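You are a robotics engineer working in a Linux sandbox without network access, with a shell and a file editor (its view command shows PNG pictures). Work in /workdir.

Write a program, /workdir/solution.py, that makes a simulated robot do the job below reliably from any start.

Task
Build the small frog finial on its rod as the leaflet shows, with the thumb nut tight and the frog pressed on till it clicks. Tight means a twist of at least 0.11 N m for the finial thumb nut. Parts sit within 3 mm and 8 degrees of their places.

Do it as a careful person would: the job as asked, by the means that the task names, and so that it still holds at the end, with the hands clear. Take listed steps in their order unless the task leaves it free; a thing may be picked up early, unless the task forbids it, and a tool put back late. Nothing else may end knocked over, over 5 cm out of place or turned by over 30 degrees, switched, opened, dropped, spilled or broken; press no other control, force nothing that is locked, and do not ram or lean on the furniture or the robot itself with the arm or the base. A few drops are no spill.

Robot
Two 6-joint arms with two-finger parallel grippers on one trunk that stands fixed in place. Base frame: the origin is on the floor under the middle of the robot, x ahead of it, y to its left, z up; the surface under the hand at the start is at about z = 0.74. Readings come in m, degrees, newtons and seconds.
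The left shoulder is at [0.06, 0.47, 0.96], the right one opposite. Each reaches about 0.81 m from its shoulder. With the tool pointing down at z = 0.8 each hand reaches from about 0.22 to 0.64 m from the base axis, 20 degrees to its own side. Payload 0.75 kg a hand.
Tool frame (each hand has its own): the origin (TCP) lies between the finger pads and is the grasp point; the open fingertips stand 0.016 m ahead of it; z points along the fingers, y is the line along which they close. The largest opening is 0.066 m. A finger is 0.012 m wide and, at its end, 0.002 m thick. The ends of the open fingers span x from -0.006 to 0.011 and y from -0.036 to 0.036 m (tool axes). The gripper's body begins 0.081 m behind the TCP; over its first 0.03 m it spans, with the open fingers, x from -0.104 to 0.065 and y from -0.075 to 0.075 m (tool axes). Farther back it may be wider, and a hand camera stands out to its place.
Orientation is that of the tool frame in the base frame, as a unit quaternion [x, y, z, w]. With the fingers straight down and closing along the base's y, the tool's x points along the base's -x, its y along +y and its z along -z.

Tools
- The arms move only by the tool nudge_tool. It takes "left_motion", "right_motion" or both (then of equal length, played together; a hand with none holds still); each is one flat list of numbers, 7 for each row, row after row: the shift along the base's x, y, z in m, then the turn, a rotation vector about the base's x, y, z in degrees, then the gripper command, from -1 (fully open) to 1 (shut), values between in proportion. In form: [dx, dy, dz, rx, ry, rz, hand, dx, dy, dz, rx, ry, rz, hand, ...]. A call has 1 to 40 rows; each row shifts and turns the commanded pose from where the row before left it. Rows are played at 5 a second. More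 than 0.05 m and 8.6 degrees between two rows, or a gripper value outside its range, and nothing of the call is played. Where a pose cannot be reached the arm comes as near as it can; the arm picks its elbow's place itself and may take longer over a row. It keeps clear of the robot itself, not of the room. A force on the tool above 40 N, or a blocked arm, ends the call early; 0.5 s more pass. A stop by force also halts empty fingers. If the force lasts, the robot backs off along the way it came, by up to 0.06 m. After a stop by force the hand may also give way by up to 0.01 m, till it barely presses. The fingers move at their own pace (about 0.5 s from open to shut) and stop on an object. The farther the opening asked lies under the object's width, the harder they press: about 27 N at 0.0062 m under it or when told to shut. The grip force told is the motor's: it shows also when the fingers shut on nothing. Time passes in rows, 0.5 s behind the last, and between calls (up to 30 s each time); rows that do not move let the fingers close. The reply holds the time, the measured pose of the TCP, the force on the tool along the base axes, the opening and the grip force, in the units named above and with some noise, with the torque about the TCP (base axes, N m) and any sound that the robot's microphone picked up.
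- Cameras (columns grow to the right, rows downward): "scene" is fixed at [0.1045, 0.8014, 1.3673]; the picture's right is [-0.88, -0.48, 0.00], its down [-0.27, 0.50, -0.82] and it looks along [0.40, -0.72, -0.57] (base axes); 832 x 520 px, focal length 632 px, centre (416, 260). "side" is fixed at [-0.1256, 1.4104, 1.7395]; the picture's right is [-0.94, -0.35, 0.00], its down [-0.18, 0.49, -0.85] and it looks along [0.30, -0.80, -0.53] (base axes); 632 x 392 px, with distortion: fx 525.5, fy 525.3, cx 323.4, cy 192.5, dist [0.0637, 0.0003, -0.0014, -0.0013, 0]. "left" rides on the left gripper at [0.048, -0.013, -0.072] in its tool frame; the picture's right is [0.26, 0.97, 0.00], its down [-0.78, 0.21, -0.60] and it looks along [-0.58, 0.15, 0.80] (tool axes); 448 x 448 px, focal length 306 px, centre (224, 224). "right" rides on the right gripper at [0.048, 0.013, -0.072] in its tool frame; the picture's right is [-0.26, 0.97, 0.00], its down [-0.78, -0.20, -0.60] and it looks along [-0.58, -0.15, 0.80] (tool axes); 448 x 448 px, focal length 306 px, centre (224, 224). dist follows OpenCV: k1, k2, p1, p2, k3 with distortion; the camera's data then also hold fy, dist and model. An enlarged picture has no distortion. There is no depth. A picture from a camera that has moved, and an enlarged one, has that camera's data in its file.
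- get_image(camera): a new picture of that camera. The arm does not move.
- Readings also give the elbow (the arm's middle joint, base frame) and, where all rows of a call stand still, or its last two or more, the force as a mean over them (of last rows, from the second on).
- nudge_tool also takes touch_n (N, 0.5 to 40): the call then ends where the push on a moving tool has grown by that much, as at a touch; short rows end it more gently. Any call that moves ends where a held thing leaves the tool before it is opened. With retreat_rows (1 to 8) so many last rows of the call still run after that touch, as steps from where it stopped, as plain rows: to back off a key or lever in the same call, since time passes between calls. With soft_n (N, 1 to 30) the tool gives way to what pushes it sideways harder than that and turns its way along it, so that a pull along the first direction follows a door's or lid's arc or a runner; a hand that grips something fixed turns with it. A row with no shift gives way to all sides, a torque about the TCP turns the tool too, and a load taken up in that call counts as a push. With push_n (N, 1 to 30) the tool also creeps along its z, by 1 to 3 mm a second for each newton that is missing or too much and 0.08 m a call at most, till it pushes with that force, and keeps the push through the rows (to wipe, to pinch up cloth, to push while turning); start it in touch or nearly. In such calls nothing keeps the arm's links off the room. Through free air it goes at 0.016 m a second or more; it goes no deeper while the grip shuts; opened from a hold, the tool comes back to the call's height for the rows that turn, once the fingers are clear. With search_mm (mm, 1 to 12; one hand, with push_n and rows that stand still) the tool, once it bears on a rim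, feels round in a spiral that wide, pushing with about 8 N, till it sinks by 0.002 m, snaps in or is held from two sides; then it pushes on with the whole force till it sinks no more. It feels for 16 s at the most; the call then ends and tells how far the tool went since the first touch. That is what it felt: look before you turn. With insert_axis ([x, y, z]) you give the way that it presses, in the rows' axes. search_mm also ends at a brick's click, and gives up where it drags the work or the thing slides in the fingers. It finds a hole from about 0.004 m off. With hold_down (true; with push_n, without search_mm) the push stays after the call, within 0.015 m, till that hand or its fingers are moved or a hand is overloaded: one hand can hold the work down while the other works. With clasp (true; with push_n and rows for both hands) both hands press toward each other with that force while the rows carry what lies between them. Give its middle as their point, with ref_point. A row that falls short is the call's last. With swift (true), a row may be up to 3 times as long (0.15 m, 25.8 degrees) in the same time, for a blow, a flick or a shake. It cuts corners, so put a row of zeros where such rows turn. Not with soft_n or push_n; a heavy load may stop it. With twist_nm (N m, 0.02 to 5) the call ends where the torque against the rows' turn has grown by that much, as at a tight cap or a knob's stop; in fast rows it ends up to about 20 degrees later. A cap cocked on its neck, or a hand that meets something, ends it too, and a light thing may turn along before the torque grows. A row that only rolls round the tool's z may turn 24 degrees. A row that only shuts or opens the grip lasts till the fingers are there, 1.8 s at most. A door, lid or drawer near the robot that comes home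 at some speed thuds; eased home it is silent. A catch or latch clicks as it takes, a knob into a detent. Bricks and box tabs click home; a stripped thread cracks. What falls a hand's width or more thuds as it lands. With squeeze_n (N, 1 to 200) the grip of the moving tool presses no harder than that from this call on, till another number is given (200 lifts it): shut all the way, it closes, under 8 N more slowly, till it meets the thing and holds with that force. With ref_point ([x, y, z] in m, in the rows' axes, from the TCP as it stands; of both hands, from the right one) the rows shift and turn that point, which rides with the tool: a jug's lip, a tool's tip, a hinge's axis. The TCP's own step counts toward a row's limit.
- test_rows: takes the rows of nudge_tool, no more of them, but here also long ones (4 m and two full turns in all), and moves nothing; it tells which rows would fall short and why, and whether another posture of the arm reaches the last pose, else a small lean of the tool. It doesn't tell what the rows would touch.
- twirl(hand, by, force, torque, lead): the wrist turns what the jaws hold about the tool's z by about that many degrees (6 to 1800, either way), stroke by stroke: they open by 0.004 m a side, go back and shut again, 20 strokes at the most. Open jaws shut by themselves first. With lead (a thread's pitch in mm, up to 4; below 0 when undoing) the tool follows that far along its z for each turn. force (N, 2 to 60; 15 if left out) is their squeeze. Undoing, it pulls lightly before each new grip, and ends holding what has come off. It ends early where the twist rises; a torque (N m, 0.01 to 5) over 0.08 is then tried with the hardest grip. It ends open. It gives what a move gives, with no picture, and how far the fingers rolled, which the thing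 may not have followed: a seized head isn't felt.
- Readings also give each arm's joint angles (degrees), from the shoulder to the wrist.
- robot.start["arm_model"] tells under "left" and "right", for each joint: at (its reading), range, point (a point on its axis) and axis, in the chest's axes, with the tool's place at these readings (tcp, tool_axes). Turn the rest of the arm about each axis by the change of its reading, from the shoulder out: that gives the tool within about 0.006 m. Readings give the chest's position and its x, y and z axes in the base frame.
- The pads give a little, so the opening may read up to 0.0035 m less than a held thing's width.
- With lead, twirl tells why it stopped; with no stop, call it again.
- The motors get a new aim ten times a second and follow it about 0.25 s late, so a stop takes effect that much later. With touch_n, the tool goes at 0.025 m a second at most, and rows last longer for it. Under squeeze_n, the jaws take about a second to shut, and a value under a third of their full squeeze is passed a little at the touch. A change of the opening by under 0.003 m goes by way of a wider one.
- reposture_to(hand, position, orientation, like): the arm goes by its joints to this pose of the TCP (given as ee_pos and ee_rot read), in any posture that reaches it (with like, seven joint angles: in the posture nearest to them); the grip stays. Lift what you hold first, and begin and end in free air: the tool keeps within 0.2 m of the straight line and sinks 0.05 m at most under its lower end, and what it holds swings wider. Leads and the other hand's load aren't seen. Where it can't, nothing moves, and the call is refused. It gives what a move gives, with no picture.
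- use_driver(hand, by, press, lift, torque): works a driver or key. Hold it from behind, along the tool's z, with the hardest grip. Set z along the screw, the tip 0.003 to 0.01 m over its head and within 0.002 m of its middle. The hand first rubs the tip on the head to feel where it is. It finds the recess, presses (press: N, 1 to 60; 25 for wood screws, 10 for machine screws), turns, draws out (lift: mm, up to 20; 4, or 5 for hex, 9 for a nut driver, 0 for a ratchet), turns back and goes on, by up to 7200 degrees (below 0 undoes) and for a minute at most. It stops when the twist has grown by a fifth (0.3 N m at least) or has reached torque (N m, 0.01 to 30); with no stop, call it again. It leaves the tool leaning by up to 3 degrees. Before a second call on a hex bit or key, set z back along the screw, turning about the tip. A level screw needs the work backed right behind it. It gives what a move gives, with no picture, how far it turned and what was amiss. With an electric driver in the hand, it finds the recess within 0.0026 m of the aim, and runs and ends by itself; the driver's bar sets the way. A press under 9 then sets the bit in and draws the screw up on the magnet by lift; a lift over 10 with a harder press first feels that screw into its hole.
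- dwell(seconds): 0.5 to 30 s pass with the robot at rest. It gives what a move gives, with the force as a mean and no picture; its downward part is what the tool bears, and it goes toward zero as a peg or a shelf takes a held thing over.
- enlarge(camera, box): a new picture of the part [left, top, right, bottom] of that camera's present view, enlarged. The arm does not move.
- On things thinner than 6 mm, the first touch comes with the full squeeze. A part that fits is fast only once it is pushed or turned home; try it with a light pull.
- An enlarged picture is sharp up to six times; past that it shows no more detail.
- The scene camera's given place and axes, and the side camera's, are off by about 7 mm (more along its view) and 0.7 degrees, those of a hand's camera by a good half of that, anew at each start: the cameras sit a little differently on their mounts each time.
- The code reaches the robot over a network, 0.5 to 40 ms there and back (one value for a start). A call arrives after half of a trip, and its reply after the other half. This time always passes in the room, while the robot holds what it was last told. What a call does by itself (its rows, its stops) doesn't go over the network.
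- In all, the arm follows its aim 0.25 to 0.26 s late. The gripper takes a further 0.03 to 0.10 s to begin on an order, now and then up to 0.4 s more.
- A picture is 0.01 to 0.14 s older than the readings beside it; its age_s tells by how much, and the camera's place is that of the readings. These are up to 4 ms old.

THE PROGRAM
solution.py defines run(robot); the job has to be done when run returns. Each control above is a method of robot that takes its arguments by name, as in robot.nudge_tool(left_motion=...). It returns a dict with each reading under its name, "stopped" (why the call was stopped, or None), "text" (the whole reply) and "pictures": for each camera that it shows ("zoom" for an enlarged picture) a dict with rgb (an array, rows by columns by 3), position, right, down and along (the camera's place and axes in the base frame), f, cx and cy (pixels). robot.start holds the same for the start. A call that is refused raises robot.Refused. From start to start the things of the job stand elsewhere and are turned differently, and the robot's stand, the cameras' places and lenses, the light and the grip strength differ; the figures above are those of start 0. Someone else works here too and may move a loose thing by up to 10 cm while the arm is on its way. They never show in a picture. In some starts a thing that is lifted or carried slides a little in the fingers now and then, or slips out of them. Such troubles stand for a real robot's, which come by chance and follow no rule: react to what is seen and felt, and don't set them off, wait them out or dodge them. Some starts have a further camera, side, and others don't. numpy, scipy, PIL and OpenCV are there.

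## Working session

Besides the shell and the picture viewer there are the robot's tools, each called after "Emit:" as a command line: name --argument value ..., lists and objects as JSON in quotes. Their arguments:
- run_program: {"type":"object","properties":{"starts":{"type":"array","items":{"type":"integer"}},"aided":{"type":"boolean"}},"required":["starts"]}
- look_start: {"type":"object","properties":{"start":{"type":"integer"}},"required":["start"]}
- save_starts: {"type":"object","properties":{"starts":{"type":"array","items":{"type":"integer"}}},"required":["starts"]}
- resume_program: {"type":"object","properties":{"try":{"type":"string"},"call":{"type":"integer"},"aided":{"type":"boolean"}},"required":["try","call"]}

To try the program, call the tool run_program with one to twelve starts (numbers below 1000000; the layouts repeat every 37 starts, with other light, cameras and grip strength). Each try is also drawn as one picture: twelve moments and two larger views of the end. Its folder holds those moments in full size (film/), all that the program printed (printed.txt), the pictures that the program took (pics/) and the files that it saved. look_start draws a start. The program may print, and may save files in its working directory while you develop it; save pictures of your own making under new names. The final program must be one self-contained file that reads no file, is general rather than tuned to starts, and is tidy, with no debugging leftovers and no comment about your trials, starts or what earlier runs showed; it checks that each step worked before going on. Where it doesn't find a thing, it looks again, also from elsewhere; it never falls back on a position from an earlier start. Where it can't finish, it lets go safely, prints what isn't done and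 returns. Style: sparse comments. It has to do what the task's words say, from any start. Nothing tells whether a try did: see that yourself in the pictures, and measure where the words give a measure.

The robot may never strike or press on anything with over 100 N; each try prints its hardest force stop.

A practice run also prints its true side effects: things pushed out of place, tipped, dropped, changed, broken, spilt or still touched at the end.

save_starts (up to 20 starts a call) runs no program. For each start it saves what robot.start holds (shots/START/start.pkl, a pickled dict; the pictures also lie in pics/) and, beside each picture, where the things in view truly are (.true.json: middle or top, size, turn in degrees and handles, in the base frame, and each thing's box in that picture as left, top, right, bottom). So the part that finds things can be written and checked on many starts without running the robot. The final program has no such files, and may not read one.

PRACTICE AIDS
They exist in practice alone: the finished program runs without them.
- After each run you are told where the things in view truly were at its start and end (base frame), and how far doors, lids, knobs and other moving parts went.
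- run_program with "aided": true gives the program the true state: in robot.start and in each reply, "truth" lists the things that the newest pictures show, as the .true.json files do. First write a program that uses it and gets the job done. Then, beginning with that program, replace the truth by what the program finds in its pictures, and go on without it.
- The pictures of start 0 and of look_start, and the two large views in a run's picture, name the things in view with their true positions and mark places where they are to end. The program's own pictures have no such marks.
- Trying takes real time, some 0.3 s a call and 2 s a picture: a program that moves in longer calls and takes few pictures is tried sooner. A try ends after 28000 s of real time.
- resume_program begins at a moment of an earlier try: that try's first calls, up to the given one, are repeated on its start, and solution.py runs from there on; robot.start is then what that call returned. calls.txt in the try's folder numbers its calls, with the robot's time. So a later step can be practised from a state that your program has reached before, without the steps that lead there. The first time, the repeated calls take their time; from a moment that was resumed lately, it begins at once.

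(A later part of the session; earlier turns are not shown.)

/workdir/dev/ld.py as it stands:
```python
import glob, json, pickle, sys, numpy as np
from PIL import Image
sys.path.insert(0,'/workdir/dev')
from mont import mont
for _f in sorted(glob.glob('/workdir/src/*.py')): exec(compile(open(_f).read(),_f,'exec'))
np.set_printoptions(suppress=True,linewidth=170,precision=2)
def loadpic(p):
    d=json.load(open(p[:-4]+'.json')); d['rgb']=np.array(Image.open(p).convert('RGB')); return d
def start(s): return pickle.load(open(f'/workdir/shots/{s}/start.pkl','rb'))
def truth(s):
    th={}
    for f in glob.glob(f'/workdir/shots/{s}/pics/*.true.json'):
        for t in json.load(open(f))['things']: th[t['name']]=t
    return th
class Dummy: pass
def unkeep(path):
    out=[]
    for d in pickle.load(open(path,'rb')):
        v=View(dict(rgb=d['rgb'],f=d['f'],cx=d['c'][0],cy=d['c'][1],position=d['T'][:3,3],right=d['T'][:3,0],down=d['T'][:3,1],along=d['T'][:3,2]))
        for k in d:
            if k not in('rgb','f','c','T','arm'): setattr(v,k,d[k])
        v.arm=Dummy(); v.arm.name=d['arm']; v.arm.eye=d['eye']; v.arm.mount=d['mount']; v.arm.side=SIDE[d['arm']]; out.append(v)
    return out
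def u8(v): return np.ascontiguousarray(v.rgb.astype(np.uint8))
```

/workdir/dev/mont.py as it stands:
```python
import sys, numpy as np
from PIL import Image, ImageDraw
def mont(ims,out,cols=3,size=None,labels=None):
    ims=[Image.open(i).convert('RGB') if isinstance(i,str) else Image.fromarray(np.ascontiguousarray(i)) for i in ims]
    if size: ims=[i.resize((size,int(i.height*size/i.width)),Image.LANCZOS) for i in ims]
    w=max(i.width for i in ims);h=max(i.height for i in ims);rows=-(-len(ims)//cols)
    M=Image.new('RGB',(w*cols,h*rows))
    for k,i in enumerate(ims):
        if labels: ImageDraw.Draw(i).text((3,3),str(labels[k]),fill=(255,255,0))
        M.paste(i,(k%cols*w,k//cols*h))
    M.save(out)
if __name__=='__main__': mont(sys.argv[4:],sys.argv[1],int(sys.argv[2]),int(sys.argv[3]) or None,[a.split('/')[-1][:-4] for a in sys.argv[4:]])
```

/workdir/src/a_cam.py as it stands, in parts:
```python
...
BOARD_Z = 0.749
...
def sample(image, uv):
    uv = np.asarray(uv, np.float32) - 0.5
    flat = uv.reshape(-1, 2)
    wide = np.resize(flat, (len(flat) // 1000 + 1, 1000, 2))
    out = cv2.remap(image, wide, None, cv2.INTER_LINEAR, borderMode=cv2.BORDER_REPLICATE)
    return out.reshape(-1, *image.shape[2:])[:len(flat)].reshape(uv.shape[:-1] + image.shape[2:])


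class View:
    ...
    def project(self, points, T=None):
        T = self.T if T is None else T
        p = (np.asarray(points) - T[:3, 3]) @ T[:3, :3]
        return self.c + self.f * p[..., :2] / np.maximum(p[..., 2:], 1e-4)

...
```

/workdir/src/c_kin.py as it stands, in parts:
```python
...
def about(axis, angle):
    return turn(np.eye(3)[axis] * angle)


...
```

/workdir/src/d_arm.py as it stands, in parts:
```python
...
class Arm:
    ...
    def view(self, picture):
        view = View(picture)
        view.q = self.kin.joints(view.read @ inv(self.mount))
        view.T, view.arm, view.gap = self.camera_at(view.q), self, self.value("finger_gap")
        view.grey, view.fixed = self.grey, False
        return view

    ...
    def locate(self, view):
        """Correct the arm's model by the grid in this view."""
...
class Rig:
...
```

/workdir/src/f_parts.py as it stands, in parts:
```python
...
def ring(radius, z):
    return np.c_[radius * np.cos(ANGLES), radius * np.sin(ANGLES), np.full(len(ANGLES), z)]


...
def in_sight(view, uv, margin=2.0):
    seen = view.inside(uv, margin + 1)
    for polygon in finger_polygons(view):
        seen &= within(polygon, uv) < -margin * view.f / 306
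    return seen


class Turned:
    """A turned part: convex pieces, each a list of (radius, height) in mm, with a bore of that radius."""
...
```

View /workdir/tmp/a.png

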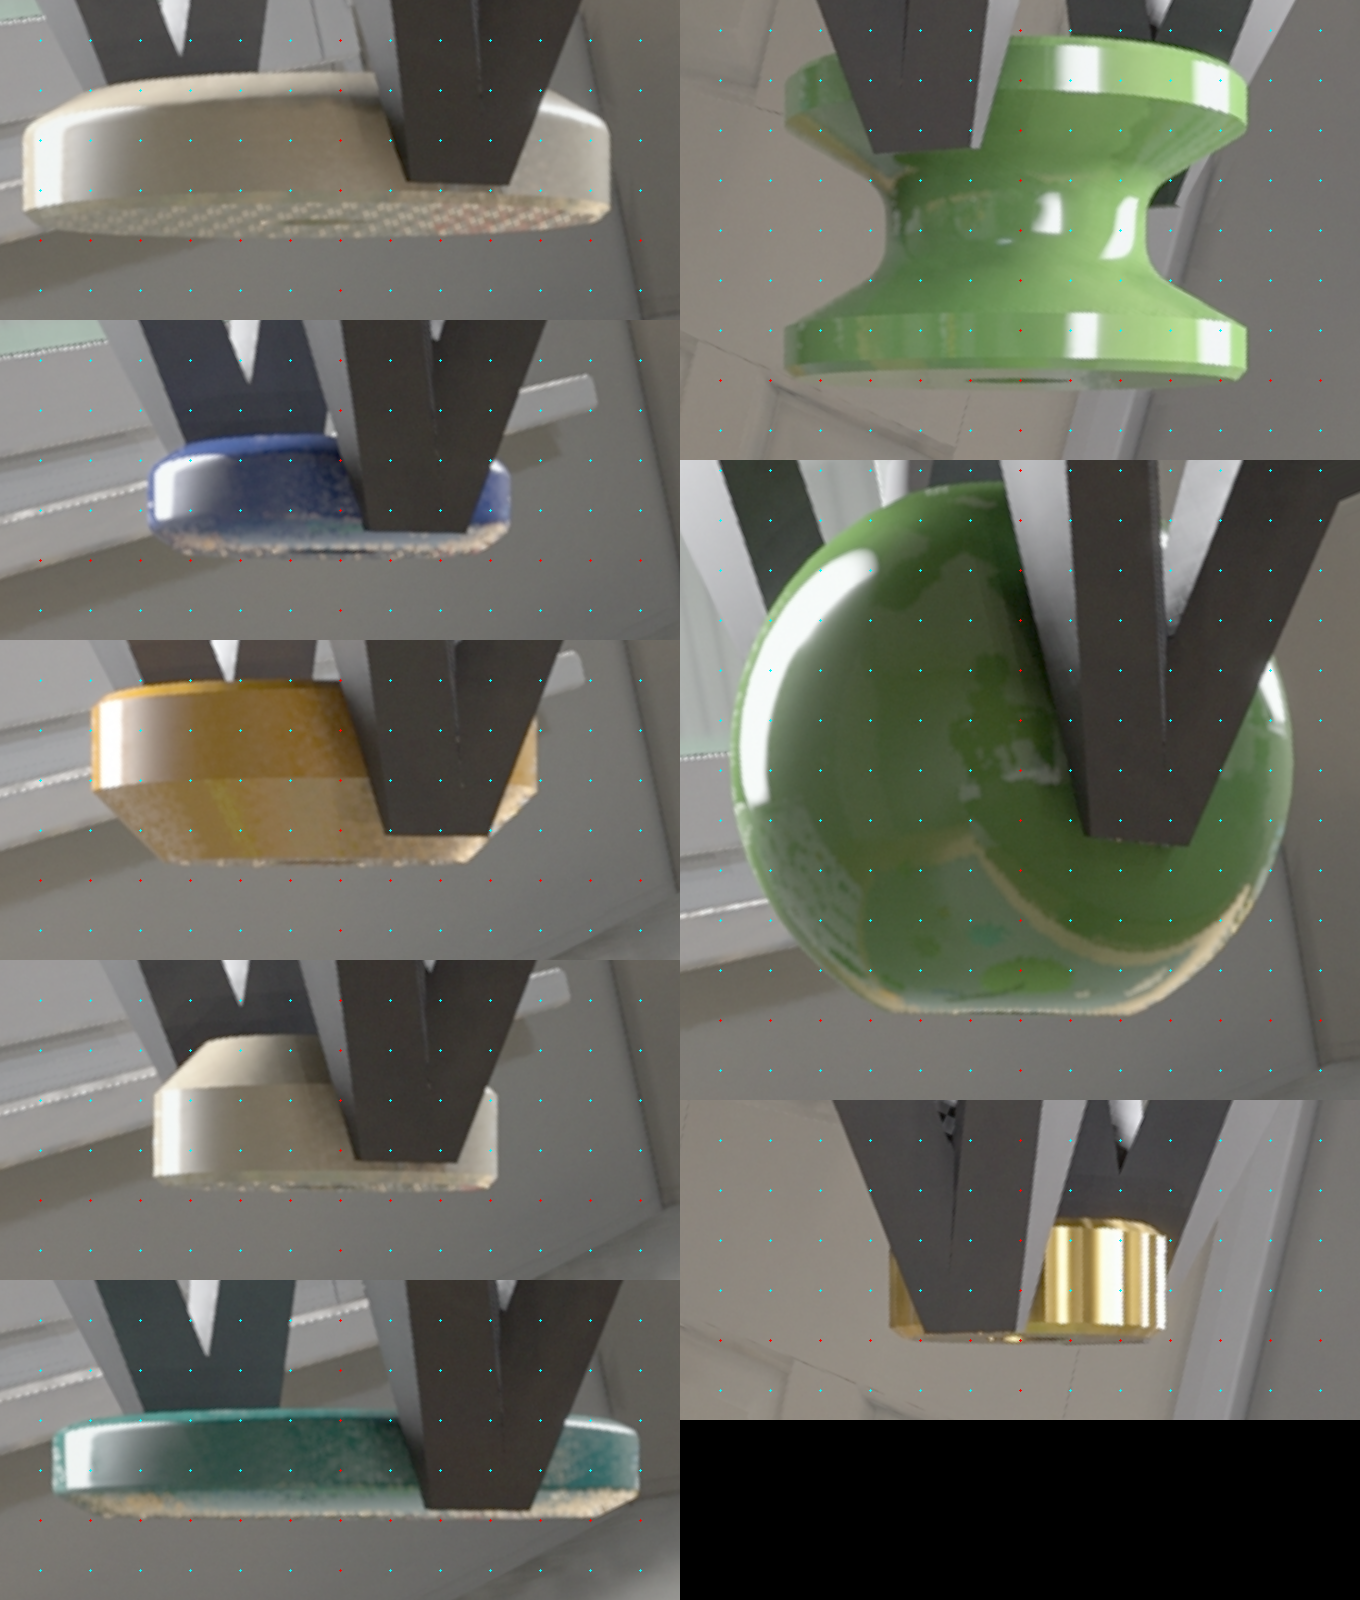

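```bash
cd /workdir; cat >> src/f_parts.py <<'E'


SPHERE = [(np.sqrt(28 ** 2 - (z - 25) ** 2), z) for z in 25 + 28 * np.sin(np.linspace(-1.104, 1.104, 17))]
PLINTH = Turned("plinth disc", "cream", 4.5, [(28, 0), (29, 1), (29, 8.4), (27.6, 9.8), (24.3, 12)])
SPOOL = Turned("waisted spool", "green", 4.5, [(22, 0), (23, 1), (23, 5), (14.5, 11)],
               [(13.2, 11), (13.2, 19)], [(14.5, 19), (23, 25), (23, 29), (22, 30)])
BEAD = Turned("bead ring", "blue", 4.5, [(14, 0), (17, 1.7), (18, 3.3), (18, 6.7), (17, 8.3), (14, 10)])
CUP = Turned("flared cup", "orange", 4.5, [(15, 0), (22, 7), (22, 15), (21, 16)])
BALL = Turned("finial ball", "green", 4.5, SPHERE)
COLLAR = Turned("neck collar", "cream", 4.5, [(16, 0), (17, 1), (17, 9), (12, 14)])
NUT = Turned("thumb nut", "brass", 4.2, [(12.3, 0), (13.3, 1), (13.3, 10), (12, 11)])
PAD = Turned("lily pad", "teal", 3.5, [(24, 0), (29, 2), (29, 7.5), (27.5, 8.7), (20, 9)])
FOOT = Turned("foot", "green", 0, [(54, 0), (55, 1), (55, 10), (52, 13), (20, 18)])
E
cat > dev/surv.py <<'E'
NAMES={'plinth disc':PLINTH,'waisted spool':SPOOL,'bead ring':BEAD,'flared cup':CUP,'finial ball':BALL,'neck collar':COLLAR,'finial thumb nut':NUT,'lily pad':PAD,'weighted finial foot':FOOT}
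def start_views(s):
    st=start(s); th=truth(s); B=np.array(th['finial project board']['centre'])*[1,1,0]
    rb=Dummy(); rb.start=st; rig=Rig(rb); vs=[]
    for a in rig.arms.values():
        a.origin=B.copy(); v=a.view(st['pictures'][a.name]); a.locate(v); vs.append(v)
    yaw=-np.radians(th['finial project board']['yaw']+90)
    return vs,{n:np.r_[(about(2,yaw)@(np.array(t['centre'])-B))[:2],BOARD_Z] for n,t in th.items()}
E
cat > tmp/col.py <<'E'
exec(open('dev/ld.py').read()); exec(open('dev/surv.py').read())
S={}
for s in range(20):
    vs,P=start_views(s)
    for v in vs:
        if not v.fixed: print('nofix',s,v.arm.name,getattr(v,'grid',0)); continue
        for n,p in NAMES.items():
            uv=v.project(P[n]+ring(max(p.radius*.55,.008),p.height*(.9 if p is BALL else 1)))
            if not in_sight(v,uv,12).all(): continue
            d=np.median(sample(v.logs,uv)-v.grey,0); S.setdefault(n,[]).append([d[0]-d[1],d[2]-d[1],d.mean()])
        uv=v.project([[-.185,y,.74] for y in np.linspace(-.3,.3,20)]); uv=uv[in_sight(v,uv,12)]
        if len(uv): d=np.median(sample(v.logs,uv)-v.grey,0); S.setdefault('wood',[]).append([d[0]-d[1],d[2]-d[1],d.mean()])
        S.setdefault('grey',[]).append([v.grey[0]-v.grey[1],v.grey[2]-v.grey[1],np.exp(v.grey.mean())])
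for n,a in S.items(): print(n,len(a),*[np.percentile(np.array(a)[:,k],[0,10,50,90,100]) for k in range(3)])
E
python3 tmp/col.py
```

```text
waisted spool 17 [-0.34 -0.33 -0.32 -0.2  -0.03] [-0.67 -0.66 -0.64 -0.48 -0.1 ] [-0.57 -0.53 -0.26 -0.07  0.47]
bead ring 17 [-0.29 -0.29 -0.19 -0.13  0.01] [0.21 0.51 0.59 0.63 0.63] [-0.51 -0.39 -0.32 -0.17  0.37]
finial thumb nut 15 [-0.    0.25  0.29  0.33  0.34] [-0.8  -0.8  -0.71 -0.65  0.03] [-1.04 -0.82 -0.59 -0.09  0.48]
wood 22 [0.16 0.18 0.2  0.21 0.21] [-0.26 -0.25 -0.24 -0.22 -0.2 ] [-0.2  -0.05  0.07  0.16  0.43]
grey 40 [-0.13 -0.09 -0.04  0.    0.03] [-0.1  -0.05  0.    0.05  0.07] [103.89 120.07 147.42 169.58 206.42]
plinth disc 12 [0.03 0.03 0.08 0.1  0.12] [-0.17 -0.13 -0.08 -0.    0.02] [0.4  0.41 0.49 0.54 0.66]
neck collar 15 [-0.03  0.01  0.05  0.1   0.1 ] [-0.13 -0.12 -0.04  0.03  0.08] [0.24 0.36 0.47 0.59 0.62]
lily pad 12 [-0.8  -0.79 -0.68 -0.55 -0.5 ] [-0.06 -0.06 -0.04 -0.03 -0.02] [-0.38 -0.37 -0.29 -0.08  0.22]
finial ball 10 [-0.33 -0.33 -0.31 -0.29 -0.28] [-0.68 -0.68 -0.65 -0.61 -0.54] [-0.47 -0.44 -0.41 -0.29 -0.27]
flared cup 13 [0.02 0.05 0.21 0.29 0.32] [-0.91 -0.9  -0.73 -0.16 -0.03] [-0.18 -0.03  0.14  0.38  0.46]
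weighted finial foot 5 [-0.34 -0.33 -0.33 -0.31 -0.31] [-0.69 -0.68 -0.68 -0.64 -0.62] [-0.47 -0.44 -0.27 -0.17 -0.14]
```

```bash
cd /workdir; ls; wc -l src/*.py dev/*.py; cat dev/b.sh
```

```text
__pycache__
dev
pics
runs
shots
solution.py
src
start0
tmp
   87 src/a_cam.py
  103 src/b_grid.py
   41 src/c_kin.py
  167 src/d_arm.py
   45 src/e_fingers.py
   86 src/f_parts.py
   36 dev/base.py
   39 dev/common.py
   24 dev/ld.py
   12 dev/mont.py
    8 dev/surv.py
  648 total
#!/bin/bash
# build solution.py from src + optional test script
cd /workdir; cat src/*.py "$@" > solution.py; python3 -m py_compile solution.py
```

```bash
cd /workdir; cat src/a_cam.py src/b_grid.py src/c_kin.py
```

```text
import itertools

import cv2
import numpy as np
from numpy.linalg import inv, norm
from scipy.optimize import least_squares
from scipy.spatial.transform import Rotation

UP = np.array([0.0, 0.0, 1.0])
BOARD_Z = 0.749
BOARD_HALF = np.array([0.175, 0.35])
CELL = 0.05
GRID_PHASE = np.array([0.0, 0.025])


def turn(vector):
    return cv2.Rodrigues(np.asarray(vector, float))[0]


def turn_of(matrix):
    return Rotation.from_matrix(matrix).as_rotvec()


def unit(v):
    return v / (norm(v, axis=-1, keepdims=True) + 1e-12)


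def pose(position, rotation=np.eye(3)):
    T = np.eye(4)
    T[:3, :3], T[:3, 3] = rotation, position
    return T


def apply(T, points):
    return np.asarray(points) @ T[:3, :3].T + T[:3, 3]


def moved(T, x):
    return pose(T[:3, 3] + x[:3], turn(x[3:]) @ T[:3, :3])


def difference(A, B):
    return np.r_[A[:3, 3] - B[:3, 3], turn_of(A[:3, :3] @ B[:3, :3].T)]


def wrap(x, period):
    return (x + period / 2) % period - period / 2


def sample(image, uv):
    uv = np.asarray(uv, np.float32) - 0.5
    flat = uv.reshape(-1, 2)
    wide = np.resize(flat, (len(flat) // 1000 + 1, 1000, 2))
    out = cv2.remap(image, wide, None, cv2.INTER_LINEAR, borderMode=cv2.BORDER_REPLICATE)
    return out.reshape(-1, *image.shape[2:])[:len(flat)].reshape(uv.shape[:-1] + image.shape[2:])


class View:
    """A picture with its camera; T is the camera's pose, read at first and later corrected."""

    def __init__(self, picture):
        self.rgb = np.asarray(picture["rgb"], np.float32)
        self.logs = np.log(self.rgb + 8)
        self.f = float(picture["f"])
        self.c = np.array([picture["cx"], picture["cy"]], float)
        u, _, vt = np.linalg.svd(np.array([picture[k] for k in ("right", "down", "along")], float).T)
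        self.read = pose(picture["position"], u @ vt)
        self.T = self.read.copy()
        self.size = np.array(self.rgb.shape[1::-1])

    def project(self, points, T=None):
        T = self.T if T is None else T
        p = (np.asarray(points) - T[:3, 3]) @ T[:3, :3]
        return self.c + self.f * p[..., :2] / np.maximum(p[..., 2:], 1e-4)

    def rays(self, uv, T=None):
        T = self.T if T is None else T
        xy = (np.asarray(uv, float) - self.c) / self.f
        return np.concatenate([xy, np.ones_like(xy[..., :1])], -1) @ T[:3, :3].T

    def on_level(self, uv, z, T=None):
        T = self.T if T is None else T
        d = self.rays(uv, T)
        return T[:3, 3] + d * (z - T[2, 3]) / np.minimum(d[..., 2:], -1e-3)

    def inside(self, uv, margin=0):
        return np.all((uv > margin) & (uv < self.size - margin), -1)


def tint(logs):
    return logs - logs.mean(-1, keepdims=True)


def board_colour(view):
    """Log colour of the board's grey in this picture, or None where too little of it shows."""
    uv = np.mgrid[2:view.size[0]:4, 2:view.size[1]:4].reshape(2, -1).T
    p = view.on_level(uv, BOARD_Z)
    logs = sample(view.logs, uv[np.all(np.abs(p[:, :2]) < BOARD_HALF - 0.02, 1)])
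    logs = logs[(logs.mean(1) > np.log(55)) & (np.ptp(logs, axis=1) < 0.55)]
    if len(logs) < 150:
        return None
    t = tint(logs[::len(logs) // 500 + 1])
    crowd = (norm(t[:, None] - t, axis=2) < 0.04).sum(1) * np.where(t[:, 0] - t[:, 2] > 0.2, 0.1, 1)
    return np.median(logs[norm(tint(logs) - t[crowd.argmax()], axis=1) < 0.06], 0)


def ridge_points(view, margin):
    """Points and directions of thin bright lines on an even grey ground."""
    grey = cv2.GaussianBlur(view.logs.mean(2), (0, 0), 1.1)
    gy, gx = np.gradient(grey)
    gxy, gxx = np.gradient(gx)
    gyy = np.gradient(gy, axis=0)
    bend = (gxx + gyy) / 2 - np.hypot((gxx - gyy) / 2, gxy)
    angle = 0.5 * np.arctan2(-2 * gxy, gyy - gxx)
    nx, ny = np.cos(angle), np.sin(angle)
    shift = (gx * nx + gy * ny) / np.maximum(-bend, 1e-6)
    v, u = np.nonzero((bend < -0.003) & (np.abs(shift) < 0.55))
    n = np.c_[nx[v, u], ny[v, u]]
    uv = np.c_[u, v] + 0.5 + shift[v, u, None] * n
    soft = cv2.GaussianBlur(view.logs, (0, 0), 1.0)
    a, b, a2, b2 = (sample(soft, uv + k * n) for k in (3.5, -3.5, 6, -6))
    side = (a + b) / 2
    rise = sample(soft, uv).mean(1) - side.mean(1)
    uneven = np.max([np.abs(p - q).mean(1) for p, q in ((a, b), (a, a2), (b, b2))], 0)
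    good = ((rise > 0.012) & (rise < 0.3) & (uneven < 0.02 + 0.5 * rise) & (side.mean(1) > np.log(45))
            & (norm(tint(side - view.grey), axis=1) < 0.13) & view.inside(uv, 4)
            & np.all(np.abs(view.on_level(uv, BOARD_Z)[:, :2]) < BOARD_HALF + margin, 1))
    return uv[good], n[good] @ [[0, 1], [-1, 0]]


def grid_lines(view, uv, along, T, slack):
    """For each ridge point, the board axis across its line, or -1."""
    p = view.on_level(uv, BOARD_Z, T)
    d = unit(view.on_level(uv + along, BOARD_Z, T) - p)
    near = norm(p - T[:3, 3], axis=1) < 3.6 * (T[2, 3] - BOARD_Z)
    return np.where(near & (np.abs(d[:, :2]).min(1) < slack), np.abs(d[:, :2]).argmin(1), -1)


def search_grid(view, uv, along, span):
    """The camera pose near view.T under which the ridge points repeat best with the grid's pitch."""
    axis = grid_lines(view, uv, along, view.T, 0.3)
    sets = [view.rays(uv[axis == k]) for k in (0, 1)]
    sets = [s[::len(s) // 300 + 1] for s in sets]
    if min(map(len, sets)) < 15:
        return None
    steps = np.radians(np.arange(-span, span + 0.1, 1.5))
    turns = np.array([turn(w) for w in itertools.product(steps, repeat=3)]).astype(np.float32)
    heights = (view.T[2, 3] - BOARD_Z + np.arange(-3, 3.1, 0.75) * (0.002 + span / 1500)).astype(np.float32)
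    waves = []
    for k, rays in enumerate(sets):
        rays = rays.T.astype(np.float32)
        slope = turns[:, k] @ rays / np.maximum(-turns[:, 2] @ rays, 0.05)
        phase = slope[:, None] * (heights[:, None] * np.float32(2 * np.pi / CELL))
        waves.append(np.cos(phase).mean(2) + 1j * np.sin(phase).mean(2))
    i, j = np.unravel_index(np.argmax(np.abs(waves[0]) + np.abs(waves[1])), waves[0].shape)
    T = pose(view.T[:3, 3], turns[i] @ view.T[:3, :3])
    T[2, 3] = BOARD_Z + heights[j]
    for k in (0, 1):
        T[k, 3] += wrap(GRID_PHASE[k] - np.angle(waves[k][i, j]) * CELL / (2 * np.pi) - T[k, 3], CELL)
    return T


def fit_grid(view, span):
    """The camera's pose over the board's printed grid, with its 6 x 6 information; None if unclear."""
    uv, along = ridge_points(view, 0.15 if span > 3 else 0.0)
    T = search_grid(view, uv, along, span) if len(uv) > 60 else None
    if T is None:
        return None
    prior = np.diag(1 / np.r_[[0.01] * 3, [0.05] * 3] ** 2)
    for scale in (5, 4, 3, 2, 1.5, 1, 0.7, 0.6, 0.5, 0.5):
        axis = grid_lines(view, uv, along, T, 0.25)
        q, k = uv[axis >= 0], axis[axis >= 0]
        row = np.arange(len(q))

        def across(points, camera):
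            return view.on_level(points, BOARD_Z, camera)[row, k] - GRID_PHASE[k]

        x = across(q, T)
        pixel = np.hypot(across(q + [1, 0], T) - x, across(q + [0, 1], T) - x)
        r = wrap(x, CELL) / pixel
        J = np.array([(across(q, moved(T, e)) - x) / 1e-5 / pixel for e in np.eye(6) * 1e-5]).T
        w = np.clip(1 - (r / (2.5 * scale)) ** 2, 0, 1) ** 2
        info = J.T @ (J * w[:, None])
        T = moved(T, -np.linalg.solve(info + prior, J.T @ (w * r)))
    lines = [np.unique(np.round(x[(w > 0.5) & (k == a)] / CELL), return_counts=True)[1] for a in (0, 1)]
    counts = [int((n >= 15).sum()) for n in lines]
    view.grid = counts, round(float(w.sum())), round(float(w.mean()), 2)
    if min(counts) < 2 or sum(counts) < 5 or w.mean() < 0.55:
        return None
    return T, info


SIDE = {"left": 1, "right": -1}
UPPER, KINK, FORE, HAND = 0.3059, np.arctan(0.2), 0.3, 0.2
LIMITS = np.radians([[-170, -98, 28, -170, 14, -168], [170, 68, 172, 170, 121, 168]])


def about(axis, angle):
    return turn(np.eye(3)[axis] * angle)


def tool_axes(heading, tilt=0.0, roll=0.0):
    """Fingers down, then leant forward by tilt towards heading, and rolled about themselves."""
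    return about(2, heading) @ about(1, np.pi - tilt) @ about(2, roll)


class Kinematics:
    """Joints: waist, shoulder, elbow, forearm roll, wrist pitch, wrist roll."""

    def __init__(self, shoulder):
        self.shoulder = np.asarray(shoulder, float)

    def forward(self, q):
        waist = about(2, q[0])
        fore = waist @ about(1, q[1] + q[2])
        R = fore @ about(2, q[3]) @ about(1, q[4]) @ about(2, q[5])
        elbow = self.shoulder + UPPER * (waist @ about(1, q[1] + KINK))[:, 2]
        return pose(elbow + FORE * fore[:, 2] + HAND * R[:, 2], R)

    def joints(self, T):
        d = T[:3, 3] - HAND * T[:3, 2] - self.shoulder
        span = norm(d)
        bend = np.arccos(np.clip((span ** 2 - UPPER ** 2 - FORE ** 2) / (2 * UPPER * FORE), -1, 1))
        upper = np.arctan2(np.hypot(*d[:2]), d[2]) - np.arctan2(FORE * np.sin(bend), UPPER + FORE * np.cos(bend))
        waist = np.arctan2(d[1], d[0])
        W = (about(2, waist) @ about(1, upper + bend)).T @ T[:3, :3]
        wrist = np.arctan2(W[1, 2], W[0, 2]), np.arccos(np.clip(W[2, 2], -1, 1)), np.arctan2(W[2, 1], -W[2, 0])
        return np.array([waist, upper - KINK, bend + KINK, *wrist])

    def heading(self, point):
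        return np.arctan2(point[1] - self.shoulder[1], point[0] - self.shoulder[0])
```

```bash
cd /workdir; cat src/d_arm.py src/e_fingers.py src/f_parts.py
```

```text
class Trouble(Exception):
    pass


class Arm:
    """One arm. Poses are true ones in the board's frame; a filter fed by the grid maps readings to them."""

    def __init__(self, rig, name):
        self.rig, self.name, self.side = rig, name, SIDE[name]
        start = rig.robot.start
        self.kin = Kinematics(np.add(start["chest position"], start["arm_model"][name]["point"][1]))
        self.command = self.reading()
        self.grip = -1.0
        self.mount = inv(self.reading()) @ View(start["pictures"][name]).read
        self.eye = self.mount.copy()
        self.origin = np.array([0.46, 0.0, 0.0])
        self.errors = np.zeros(18)
        spread = [0.03, 0.03, 0.005, 0.004, 0.004, 0.03] + [0.012] * 3 + [0.04] * 3 + [0.004] * 3 + [0.008] * 3
        self.doubt = np.diag(np.square(spread))
        self.fixes, self.fixed_at, self.grey = 0, self.q(), None
        self.lag = np.radians([[-0.25, -1.5, -0.8, -0.3, -0.6, -0.2], [0.25, 0.5, 0.5, 0.3, 0.4, 0.2]])

    def value(self, key):
        return self.rig.state[f"{self.name}_{key}"]

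    def reading(self):
        return pose(self.value("ee_pos"), Rotation.from_quat(self.value("ee_rot")).as_matrix())

    def q(self):
        return self.kin.joints(self.reading())

    def camera_at(self, q, errors=None):
        x = self.errors if errors is None else errors
        return (pose(x[:3], turn(x[3:6])) @ pose(-self.origin) @ self.kin.forward(q + x[6:12])
                @ pose(x[12:15], turn(x[15:])) @ self.mount)

    def tool(self):
        return self.camera_at(self.q()) @ inv(self.eye)

    def joints_for(self, T):
        x = self.errors
        flange = (pose(self.origin) @ inv(pose(x[:3], turn(x[3:6]))) @ T @ self.eye @ inv(self.mount)
                  @ inv(pose(x[12:15], turn(x[15:]))))
        return self.kin.joints(flange) - x[6:12]

    def shoulder(self):
        return apply(pose(self.errors[:3], turn(self.errors[3:6])), self.kin.shoulder - self.origin)

    def heading(self, point):
        d = np.asarray(point)[:2] - self.shoulder()[:2]
        return np.arctan2(d[1], d[0])

    def reaches(self, T):
        q = self.joints_for(T)
        return bool(np.all((q > LIMITS[0]) & (q < LIMITS[1])))

    def view(self, picture):
        view = View(picture)
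        view.q = self.kin.joints(view.read @ inv(self.mount))
        view.T, view.arm, view.gap = self.camera_at(view.q), self, self.value("finger_gap")
        view.grey, view.fixed = self.grey, False
        return view

    def look(self):
        view = self.view(self.rig.robot.get_image(camera=self.name)["pictures"][self.name])
        self.locate(view)
        return view

    def zoom(self, points, margin=0.15):
        uv = View.project(self.last_view, points, self.camera_at(self.q()))
        size = self.last_view.size
        half = np.clip(np.ptp(uv, axis=0).max() * (0.5 + margin), size[0] / 12, size[0] / 2)
        middle = np.clip((uv.min(0) + uv.max(0)) / 2, half, size - half)
        box = [int(v) for v in np.r_[middle - half, middle + half]]
        return self.view(self.rig.robot.enlarge(camera=self.name, box=box)["pictures"]["zoom"])

    def locate(self, view):
        """Correct the arm's model by the grid in this view."""
        self.last_view = view
        grey = board_colour(view)
        if grey is None:
            return
        view.grey = grey
        found = fit_grid(view, 7.5 if self.fixes < 1 else 4.5 if self.fixes < 4 else 1.5)
        if found is None:
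            return
        T, info = found
        travel = min(norm(view.q - self.fixed_at), 1.0) + 0.05
        doubt = self.doubt + np.diag(np.r_[np.zeros(12), [0.0004] * 3, [0.001] * 3] ** 2) * travel
        noise = 0.5 * inv(info + np.eye(6)) + np.diag(np.r_[[5e-5] * 3, [2e-4] * 3] ** 2)
        x = self.errors
        for _ in range(3):
            at = self.camera_at(view.q, x)
            H = np.array([difference(self.camera_at(view.q, x + e), at) / 1e-5 for e in np.eye(18) * 1e-5]).T
            miss = difference(T, at) + H @ (x - self.errors)
            weight = inv(H @ doubt @ H.T + noise)
            x = self.errors + doubt @ H.T @ weight @ miss
        view.miss = miss, miss @ weight @ miss
        if miss @ weight @ miss > 150:
            return
        self.errors, self.doubt = x, doubt - doubt @ H.T @ weight @ H @ doubt
        self.fixes, self.fixed_at, self.grey = self.fixes + 1, view.q, grey
        view.T, view.fixed = self.camera_at(view.q), True

    def play(self, poses, rest=0, **options):
        """Send commanded poses (base frame) as rows; returns the last reply."""
        poses = [self.command] + list(poses)
        poses += [poses[-1]] * rest
        for first in range(0, len(poses) - 1, 40):
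            part = poses[first:first + 41]
            steps = [difference(b, a) for a, b in zip(part, part[1:])]
            rows = [float(v) for d in steps for v in (*d[:3], *np.degrees(d[3:]), self.grip)]
            reply = self.rig.call("nudge_tool", **{f"{self.name}_motion": rows}, **options)
            self.command = part[-1]
            if reply["stopped"] or norm(difference(self.reading(), self.command)[:3]) > 0.04:
                self.command = self.reading()
                break
        return reply

    def glide(self, T, speed=0.15, rest=1, **options):
        """Straight to T, with each joint's command led by the lag that its friction gives."""
        start, q0, q1 = self.tool(), self.q(), self.joints_for(T)
        n = int(max(norm(T[:3, 3] - start[:3, 3]) / (speed / 5), np.abs(q1 - q0).max() / 0.09) * 1.4) + 1
        path = [q0]
        for s in np.linspace(0, 1, n + 1)[1:]:
            s -= 0.4 * np.sin(2 * np.pi * s) / (2 * np.pi)
            on = self.camera_at(q0 + s * (q1 - q0)) @ inv(self.eye)
            path.append(self.joints_for(pose(start[:3, 3] + s * (T[:3, 3] - start[:3, 3]), on[:3, :3])))
        return self.follow(path, rest, **options)

    def follow(self, path, rest=1, **options):
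        lead, way = self.kin.joints(self.command) - path[0], np.zeros(6, int)
        anchor, poses = path[0], [self.command]
        for q in path[1:]:
            moving = np.abs(q - anchor) > STILL
            way = np.where(moving, np.sign(q - anchor), way).astype(int)
            anchor = np.where(moving, q, anchor)
            lead = np.where(way == 0, lead, self.lag[(way + 1) // 2, range(6)])
            goal = self.kin.forward(np.where(way == 0, path[0], q) + lead)
            step = difference(goal, poses[-1])
            parts = int(max(norm(step[:3]) / 0.048, norm(step[3:]) / 0.145)) + 1
            poses += [moved(poses[-1], step * (k + 1) / parts) for k in range(parts)]
        reply = self.play(poses[1:], rest, **options)
        if not reply["stopped"]:
            lag = self.kin.joints(self.command) - self.q()
            for j in np.nonzero(way)[0]:
                self.lag[(way[j] + 1) // 2, j] = np.clip(lag[j], -0.06, 0.06)
        return reply

    def set_gap(self, gap, **options):
        self.grip = float(np.clip(1 - 2 * gap / 0.066, -1, 1))
        return self.play([], 2, **options)


STILL = np.radians([0.02, 0.06, 0.04, 0.15, 0.08, 0.5])


class Rig:
    def __init__(self, robot):
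        self.robot, self.state = robot, robot.start
        self.arms = {name: Arm(self, name) for name in SIDE}

    def call(self, control, **arguments):
        self.state = getattr(self.robot, control)(**arguments)
        return self.state


TIP = np.array([0.0032, 0.0, 0.0146])


def finger_corners(gap, side, back):
    """Section of a finger, so far behind its tip: inner near, inner far, outer far, outer near corner."""
    near, far = 0.005 + 0.186 * back, -0.005 - 0.361 * back
    inner, outer = gap / 2 - 0.0002 + 0.1 * back, gap / 2 + 0.0016 + 0.466 * back
    return TIP + [[x, side * y, -back] for x, y in ((near, inner), (far, inner), (far, outer), (near, outer))]


def calibrate_fingers(arm, views):
    """Place the hand's camera against its open fingers, which stay dark while the ground behind them changes."""
    view = views[0]
    image = cv2.GaussianBlur(np.mean([v.rgb.mean(2) for v in views], 0), (0, 0), 0.6)
    starts, ends, middles = [], [], []
    for side in (1, -1):
        tip, back = finger_corners(view.gap, side, 0), finger_corners(view.gap, side, 0.03)
        for a, b, n in ((tip[0], tip[1], 12), (tip[1], back[1], 24), (tip[3], back[3], 24)):
            t = np.linspace(0.1, 0.9, n)[:, None]
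            starts += [a + t * (b - a)]
            ends += [a + (t + 0.01) * (b - a)]
            middles += [np.tile((tip.mean(0) + back.mean(0)) / 2, (n, 1))]
    starts, ends, middles = map(np.vstack, (starts, ends, middles))
    first = pose(arm.mount[:3, 3], turn(arm.errors[15:]) @ arm.mount[:3, :3])
    uv = view.project(starts, first)
    normal = unit(view.project(ends, first) - uv) @ [[0, 1], [-1, 0]]
    normal *= np.sign(((uv - view.project(middles, first)) * normal).sum(1))[:, None]
    shifts = np.mgrid[-11:12, -11:12, -11:12].reshape(3, -1).T * 0.001
    uv = view.project(starts[::3] - shifts[:, None], first)
    contrast = np.log(sample(image, uv + 3 * normal[::3]) + 8) - np.log(sample(image, uv - 3 * normal[::3]) + 8)
    x = np.r_[shifts[np.minimum(contrast, 0.7).mean(1).argmax()], 0, 0, 0]
    for reach in (5, 3, 2):
        uv, steps = view.project(starts, moved(first, x)), np.arange(-reach, reach + 0.01, 0.1)
        at = uv[:, None] + steps[:, None] * normal[:, None]
        slope = sample(image, at + 0.7 * normal[:, None]) - sample(image, at - 0.7 * normal[:, None])
        edge = uv + steps[slope.argmax(1), None] * normal
        fit = least_squares(lambda x: np.r_[((view.project(starts, moved(first, x)) - edge) * normal).sum(1), x[3:] / 0.005],
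                            x, loss="soft_l1", f_scale=0.3, x_scale=[0.001] * 3 + [0.01] * 3)
        x = fit.x
    if np.percentile(np.abs(fit.fun), 80) > 0.8:
        raise Trouble(f"the {arm.name} hand's fingers were not made out in its pictures")
    arm.eye = moved(first, x)
    return x, np.percentile(np.abs(fit.fun), 80)


ANGLES = np.linspace(0, 2 * np.pi, 72, endpoint=False)


def ring(radius, z):
    return np.c_[radius * np.cos(ANGLES), radius * np.sin(ANGLES), np.full(len(ANGLES), z)]


def within(polygon, uv):
    """How far the points lie inside a convex polygon (below zero: outside)."""
    edge = unit(np.roll(polygon, -1, 0) - polygon)
    depth = edge[:, 0] * (uv[:, None, 1] - polygon[:, 1]) - edge[:, 1] * (uv[:, None, 0] - polygon[:, 0])
    return depth.min(1)


def hull(uv):
    return cv2.convexHull(uv.astype(np.float32), returnPoints=False)[:, 0]


def finger_polygons(view):
    if not hasattr(view, "fingers"):
        view.fingers = []
        for side in (1, -1):
            uv = view.project(np.vstack([finger_corners(view.gap, side, b) for b in (0, 0.06)]), view.arm.eye)
            view.fingers.append(uv[hull(uv)])
    return view.fingers


def in_sight(view, uv, margin=2.0):
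    seen = view.inside(uv, margin + 1)
    for polygon in finger_polygons(view):
        seen &= within(polygon, uv) < -margin * view.f / 306
    return seen


class Turned:
    """A turned part: convex pieces, each a list of (radius, height) in mm, with a bore of that radius."""

    def __init__(self, name, colour, bore, *pieces):
        self.name, self.colour, self.bore = name, colour, bore / 1000
        pieces = [np.array(piece) / 1000 for piece in pieces]
        self.radius, self.height = np.vstack(pieces).max(0)
        self.pieces = [np.vstack([ring(*rz) for rz in piece]) for piece in pieces]
        self.cloud = np.vstack(self.pieces)

    def outline(self, T, view, count=100):
        """Points on the silhouette, in the part's frame, and their outward normals in the picture."""
        polygons, found = [], []
        for piece in self.pieces:
            uv = view.project(apply(T, piece))
            corners = hull(uv)
            polygons.append(uv[corners])
            corners = np.r_[corners, corners[0]]
            way = np.r_[0, np.cumsum(norm(np.diff(uv[corners], axis=0), axis=1))]
            at = (np.arange(count) + 0.5) / count * way[-1]
            points = np.array([np.interp(at, way, piece[corners, k]) for k in range(3)]).T
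            uv = view.project(apply(T, points))
            found.append((points, unit(np.roll(uv, -1, 0) - np.roll(uv, 1, 0)) @ [[0, -1], [1, 0]], uv))
        for k, (points, normals, uv) in enumerate(found):
            free = np.all([within(p, uv) < 0 for j, p in enumerate(polygons) if j != k] + [np.ones(count, bool)], 0)
            found[k] = points[free], normals[free]
        return tuple(np.vstack(column) for column in zip(*found))

    def rim(self, T, view):
        """The same for the bore's upper rim."""
        points = ring(self.bore, self.height)[::2]
        uv = view.project(apply(T, points))
        normals = unit(np.roll(uv, -1, 0) - np.roll(uv, 1, 0)) @ [[0, -1], [1, 0]]
        normals *= np.sign(((uv.mean(0) - uv) * normals).sum(1))[:, None]
        facing = unit(view.T[:3, 3] - apply(T, [0, 0, self.height])) @ T[:3, 2]
        keep = len(points) if self.bore and facing > 0.3 else 0
        return points[:keep], normals[:keep]


SPHERE = [(np.sqrt(28 ** 2 - (z - 25) ** 2), z) for z in 25 + 28 * np.sin(np.linspace(-1.104, 1.104, 17))]
PLINTH = Turned("plinth disc", "cream", 4.5, [(28, 0), (29, 1), (29, 8.4), (27.6, 9.8), (24.3, 12)])
SPOOL = Turned("waisted spool", "green", 4.5, [(22, 0), (23, 1), (23, 5), (14.5, 11)],
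               [(13.2, 11), (13.2, 19)], [(14.5, 19), (23, 25), (23, 29), (22, 30)])
BEAD = Turned("bead ring", "blue", 4.5, [(14, 0), (17, 1.7), (18, 3.3), (18, 6.7), (17, 8.3), (14, 10)])
CUP = Turned("flared cup", "orange", 4.5, [(15, 0), (22, 7), (22, 15), (21, 16)])
BALL = Turned("finial ball", "green", 4.5, SPHERE)
COLLAR = Turned("neck collar", "cream", 4.5, [(16, 0), (17, 1), (17, 9), (12, 14)])
NUT = Turned("thumb nut", "brass", 4.2, [(12.3, 0), (13.3, 1), (13.3, 10), (12, 11)])
PAD = Turned("lily pad", "teal", 3.5, [(24, 0), (29, 2), (29, 7.5), (27.5, 8.7), (20, 9)])
FOOT = Turned("foot", "green", 0, [(54, 0), (55, 1), (55, 10), (52, 13), (20, 18)])
```

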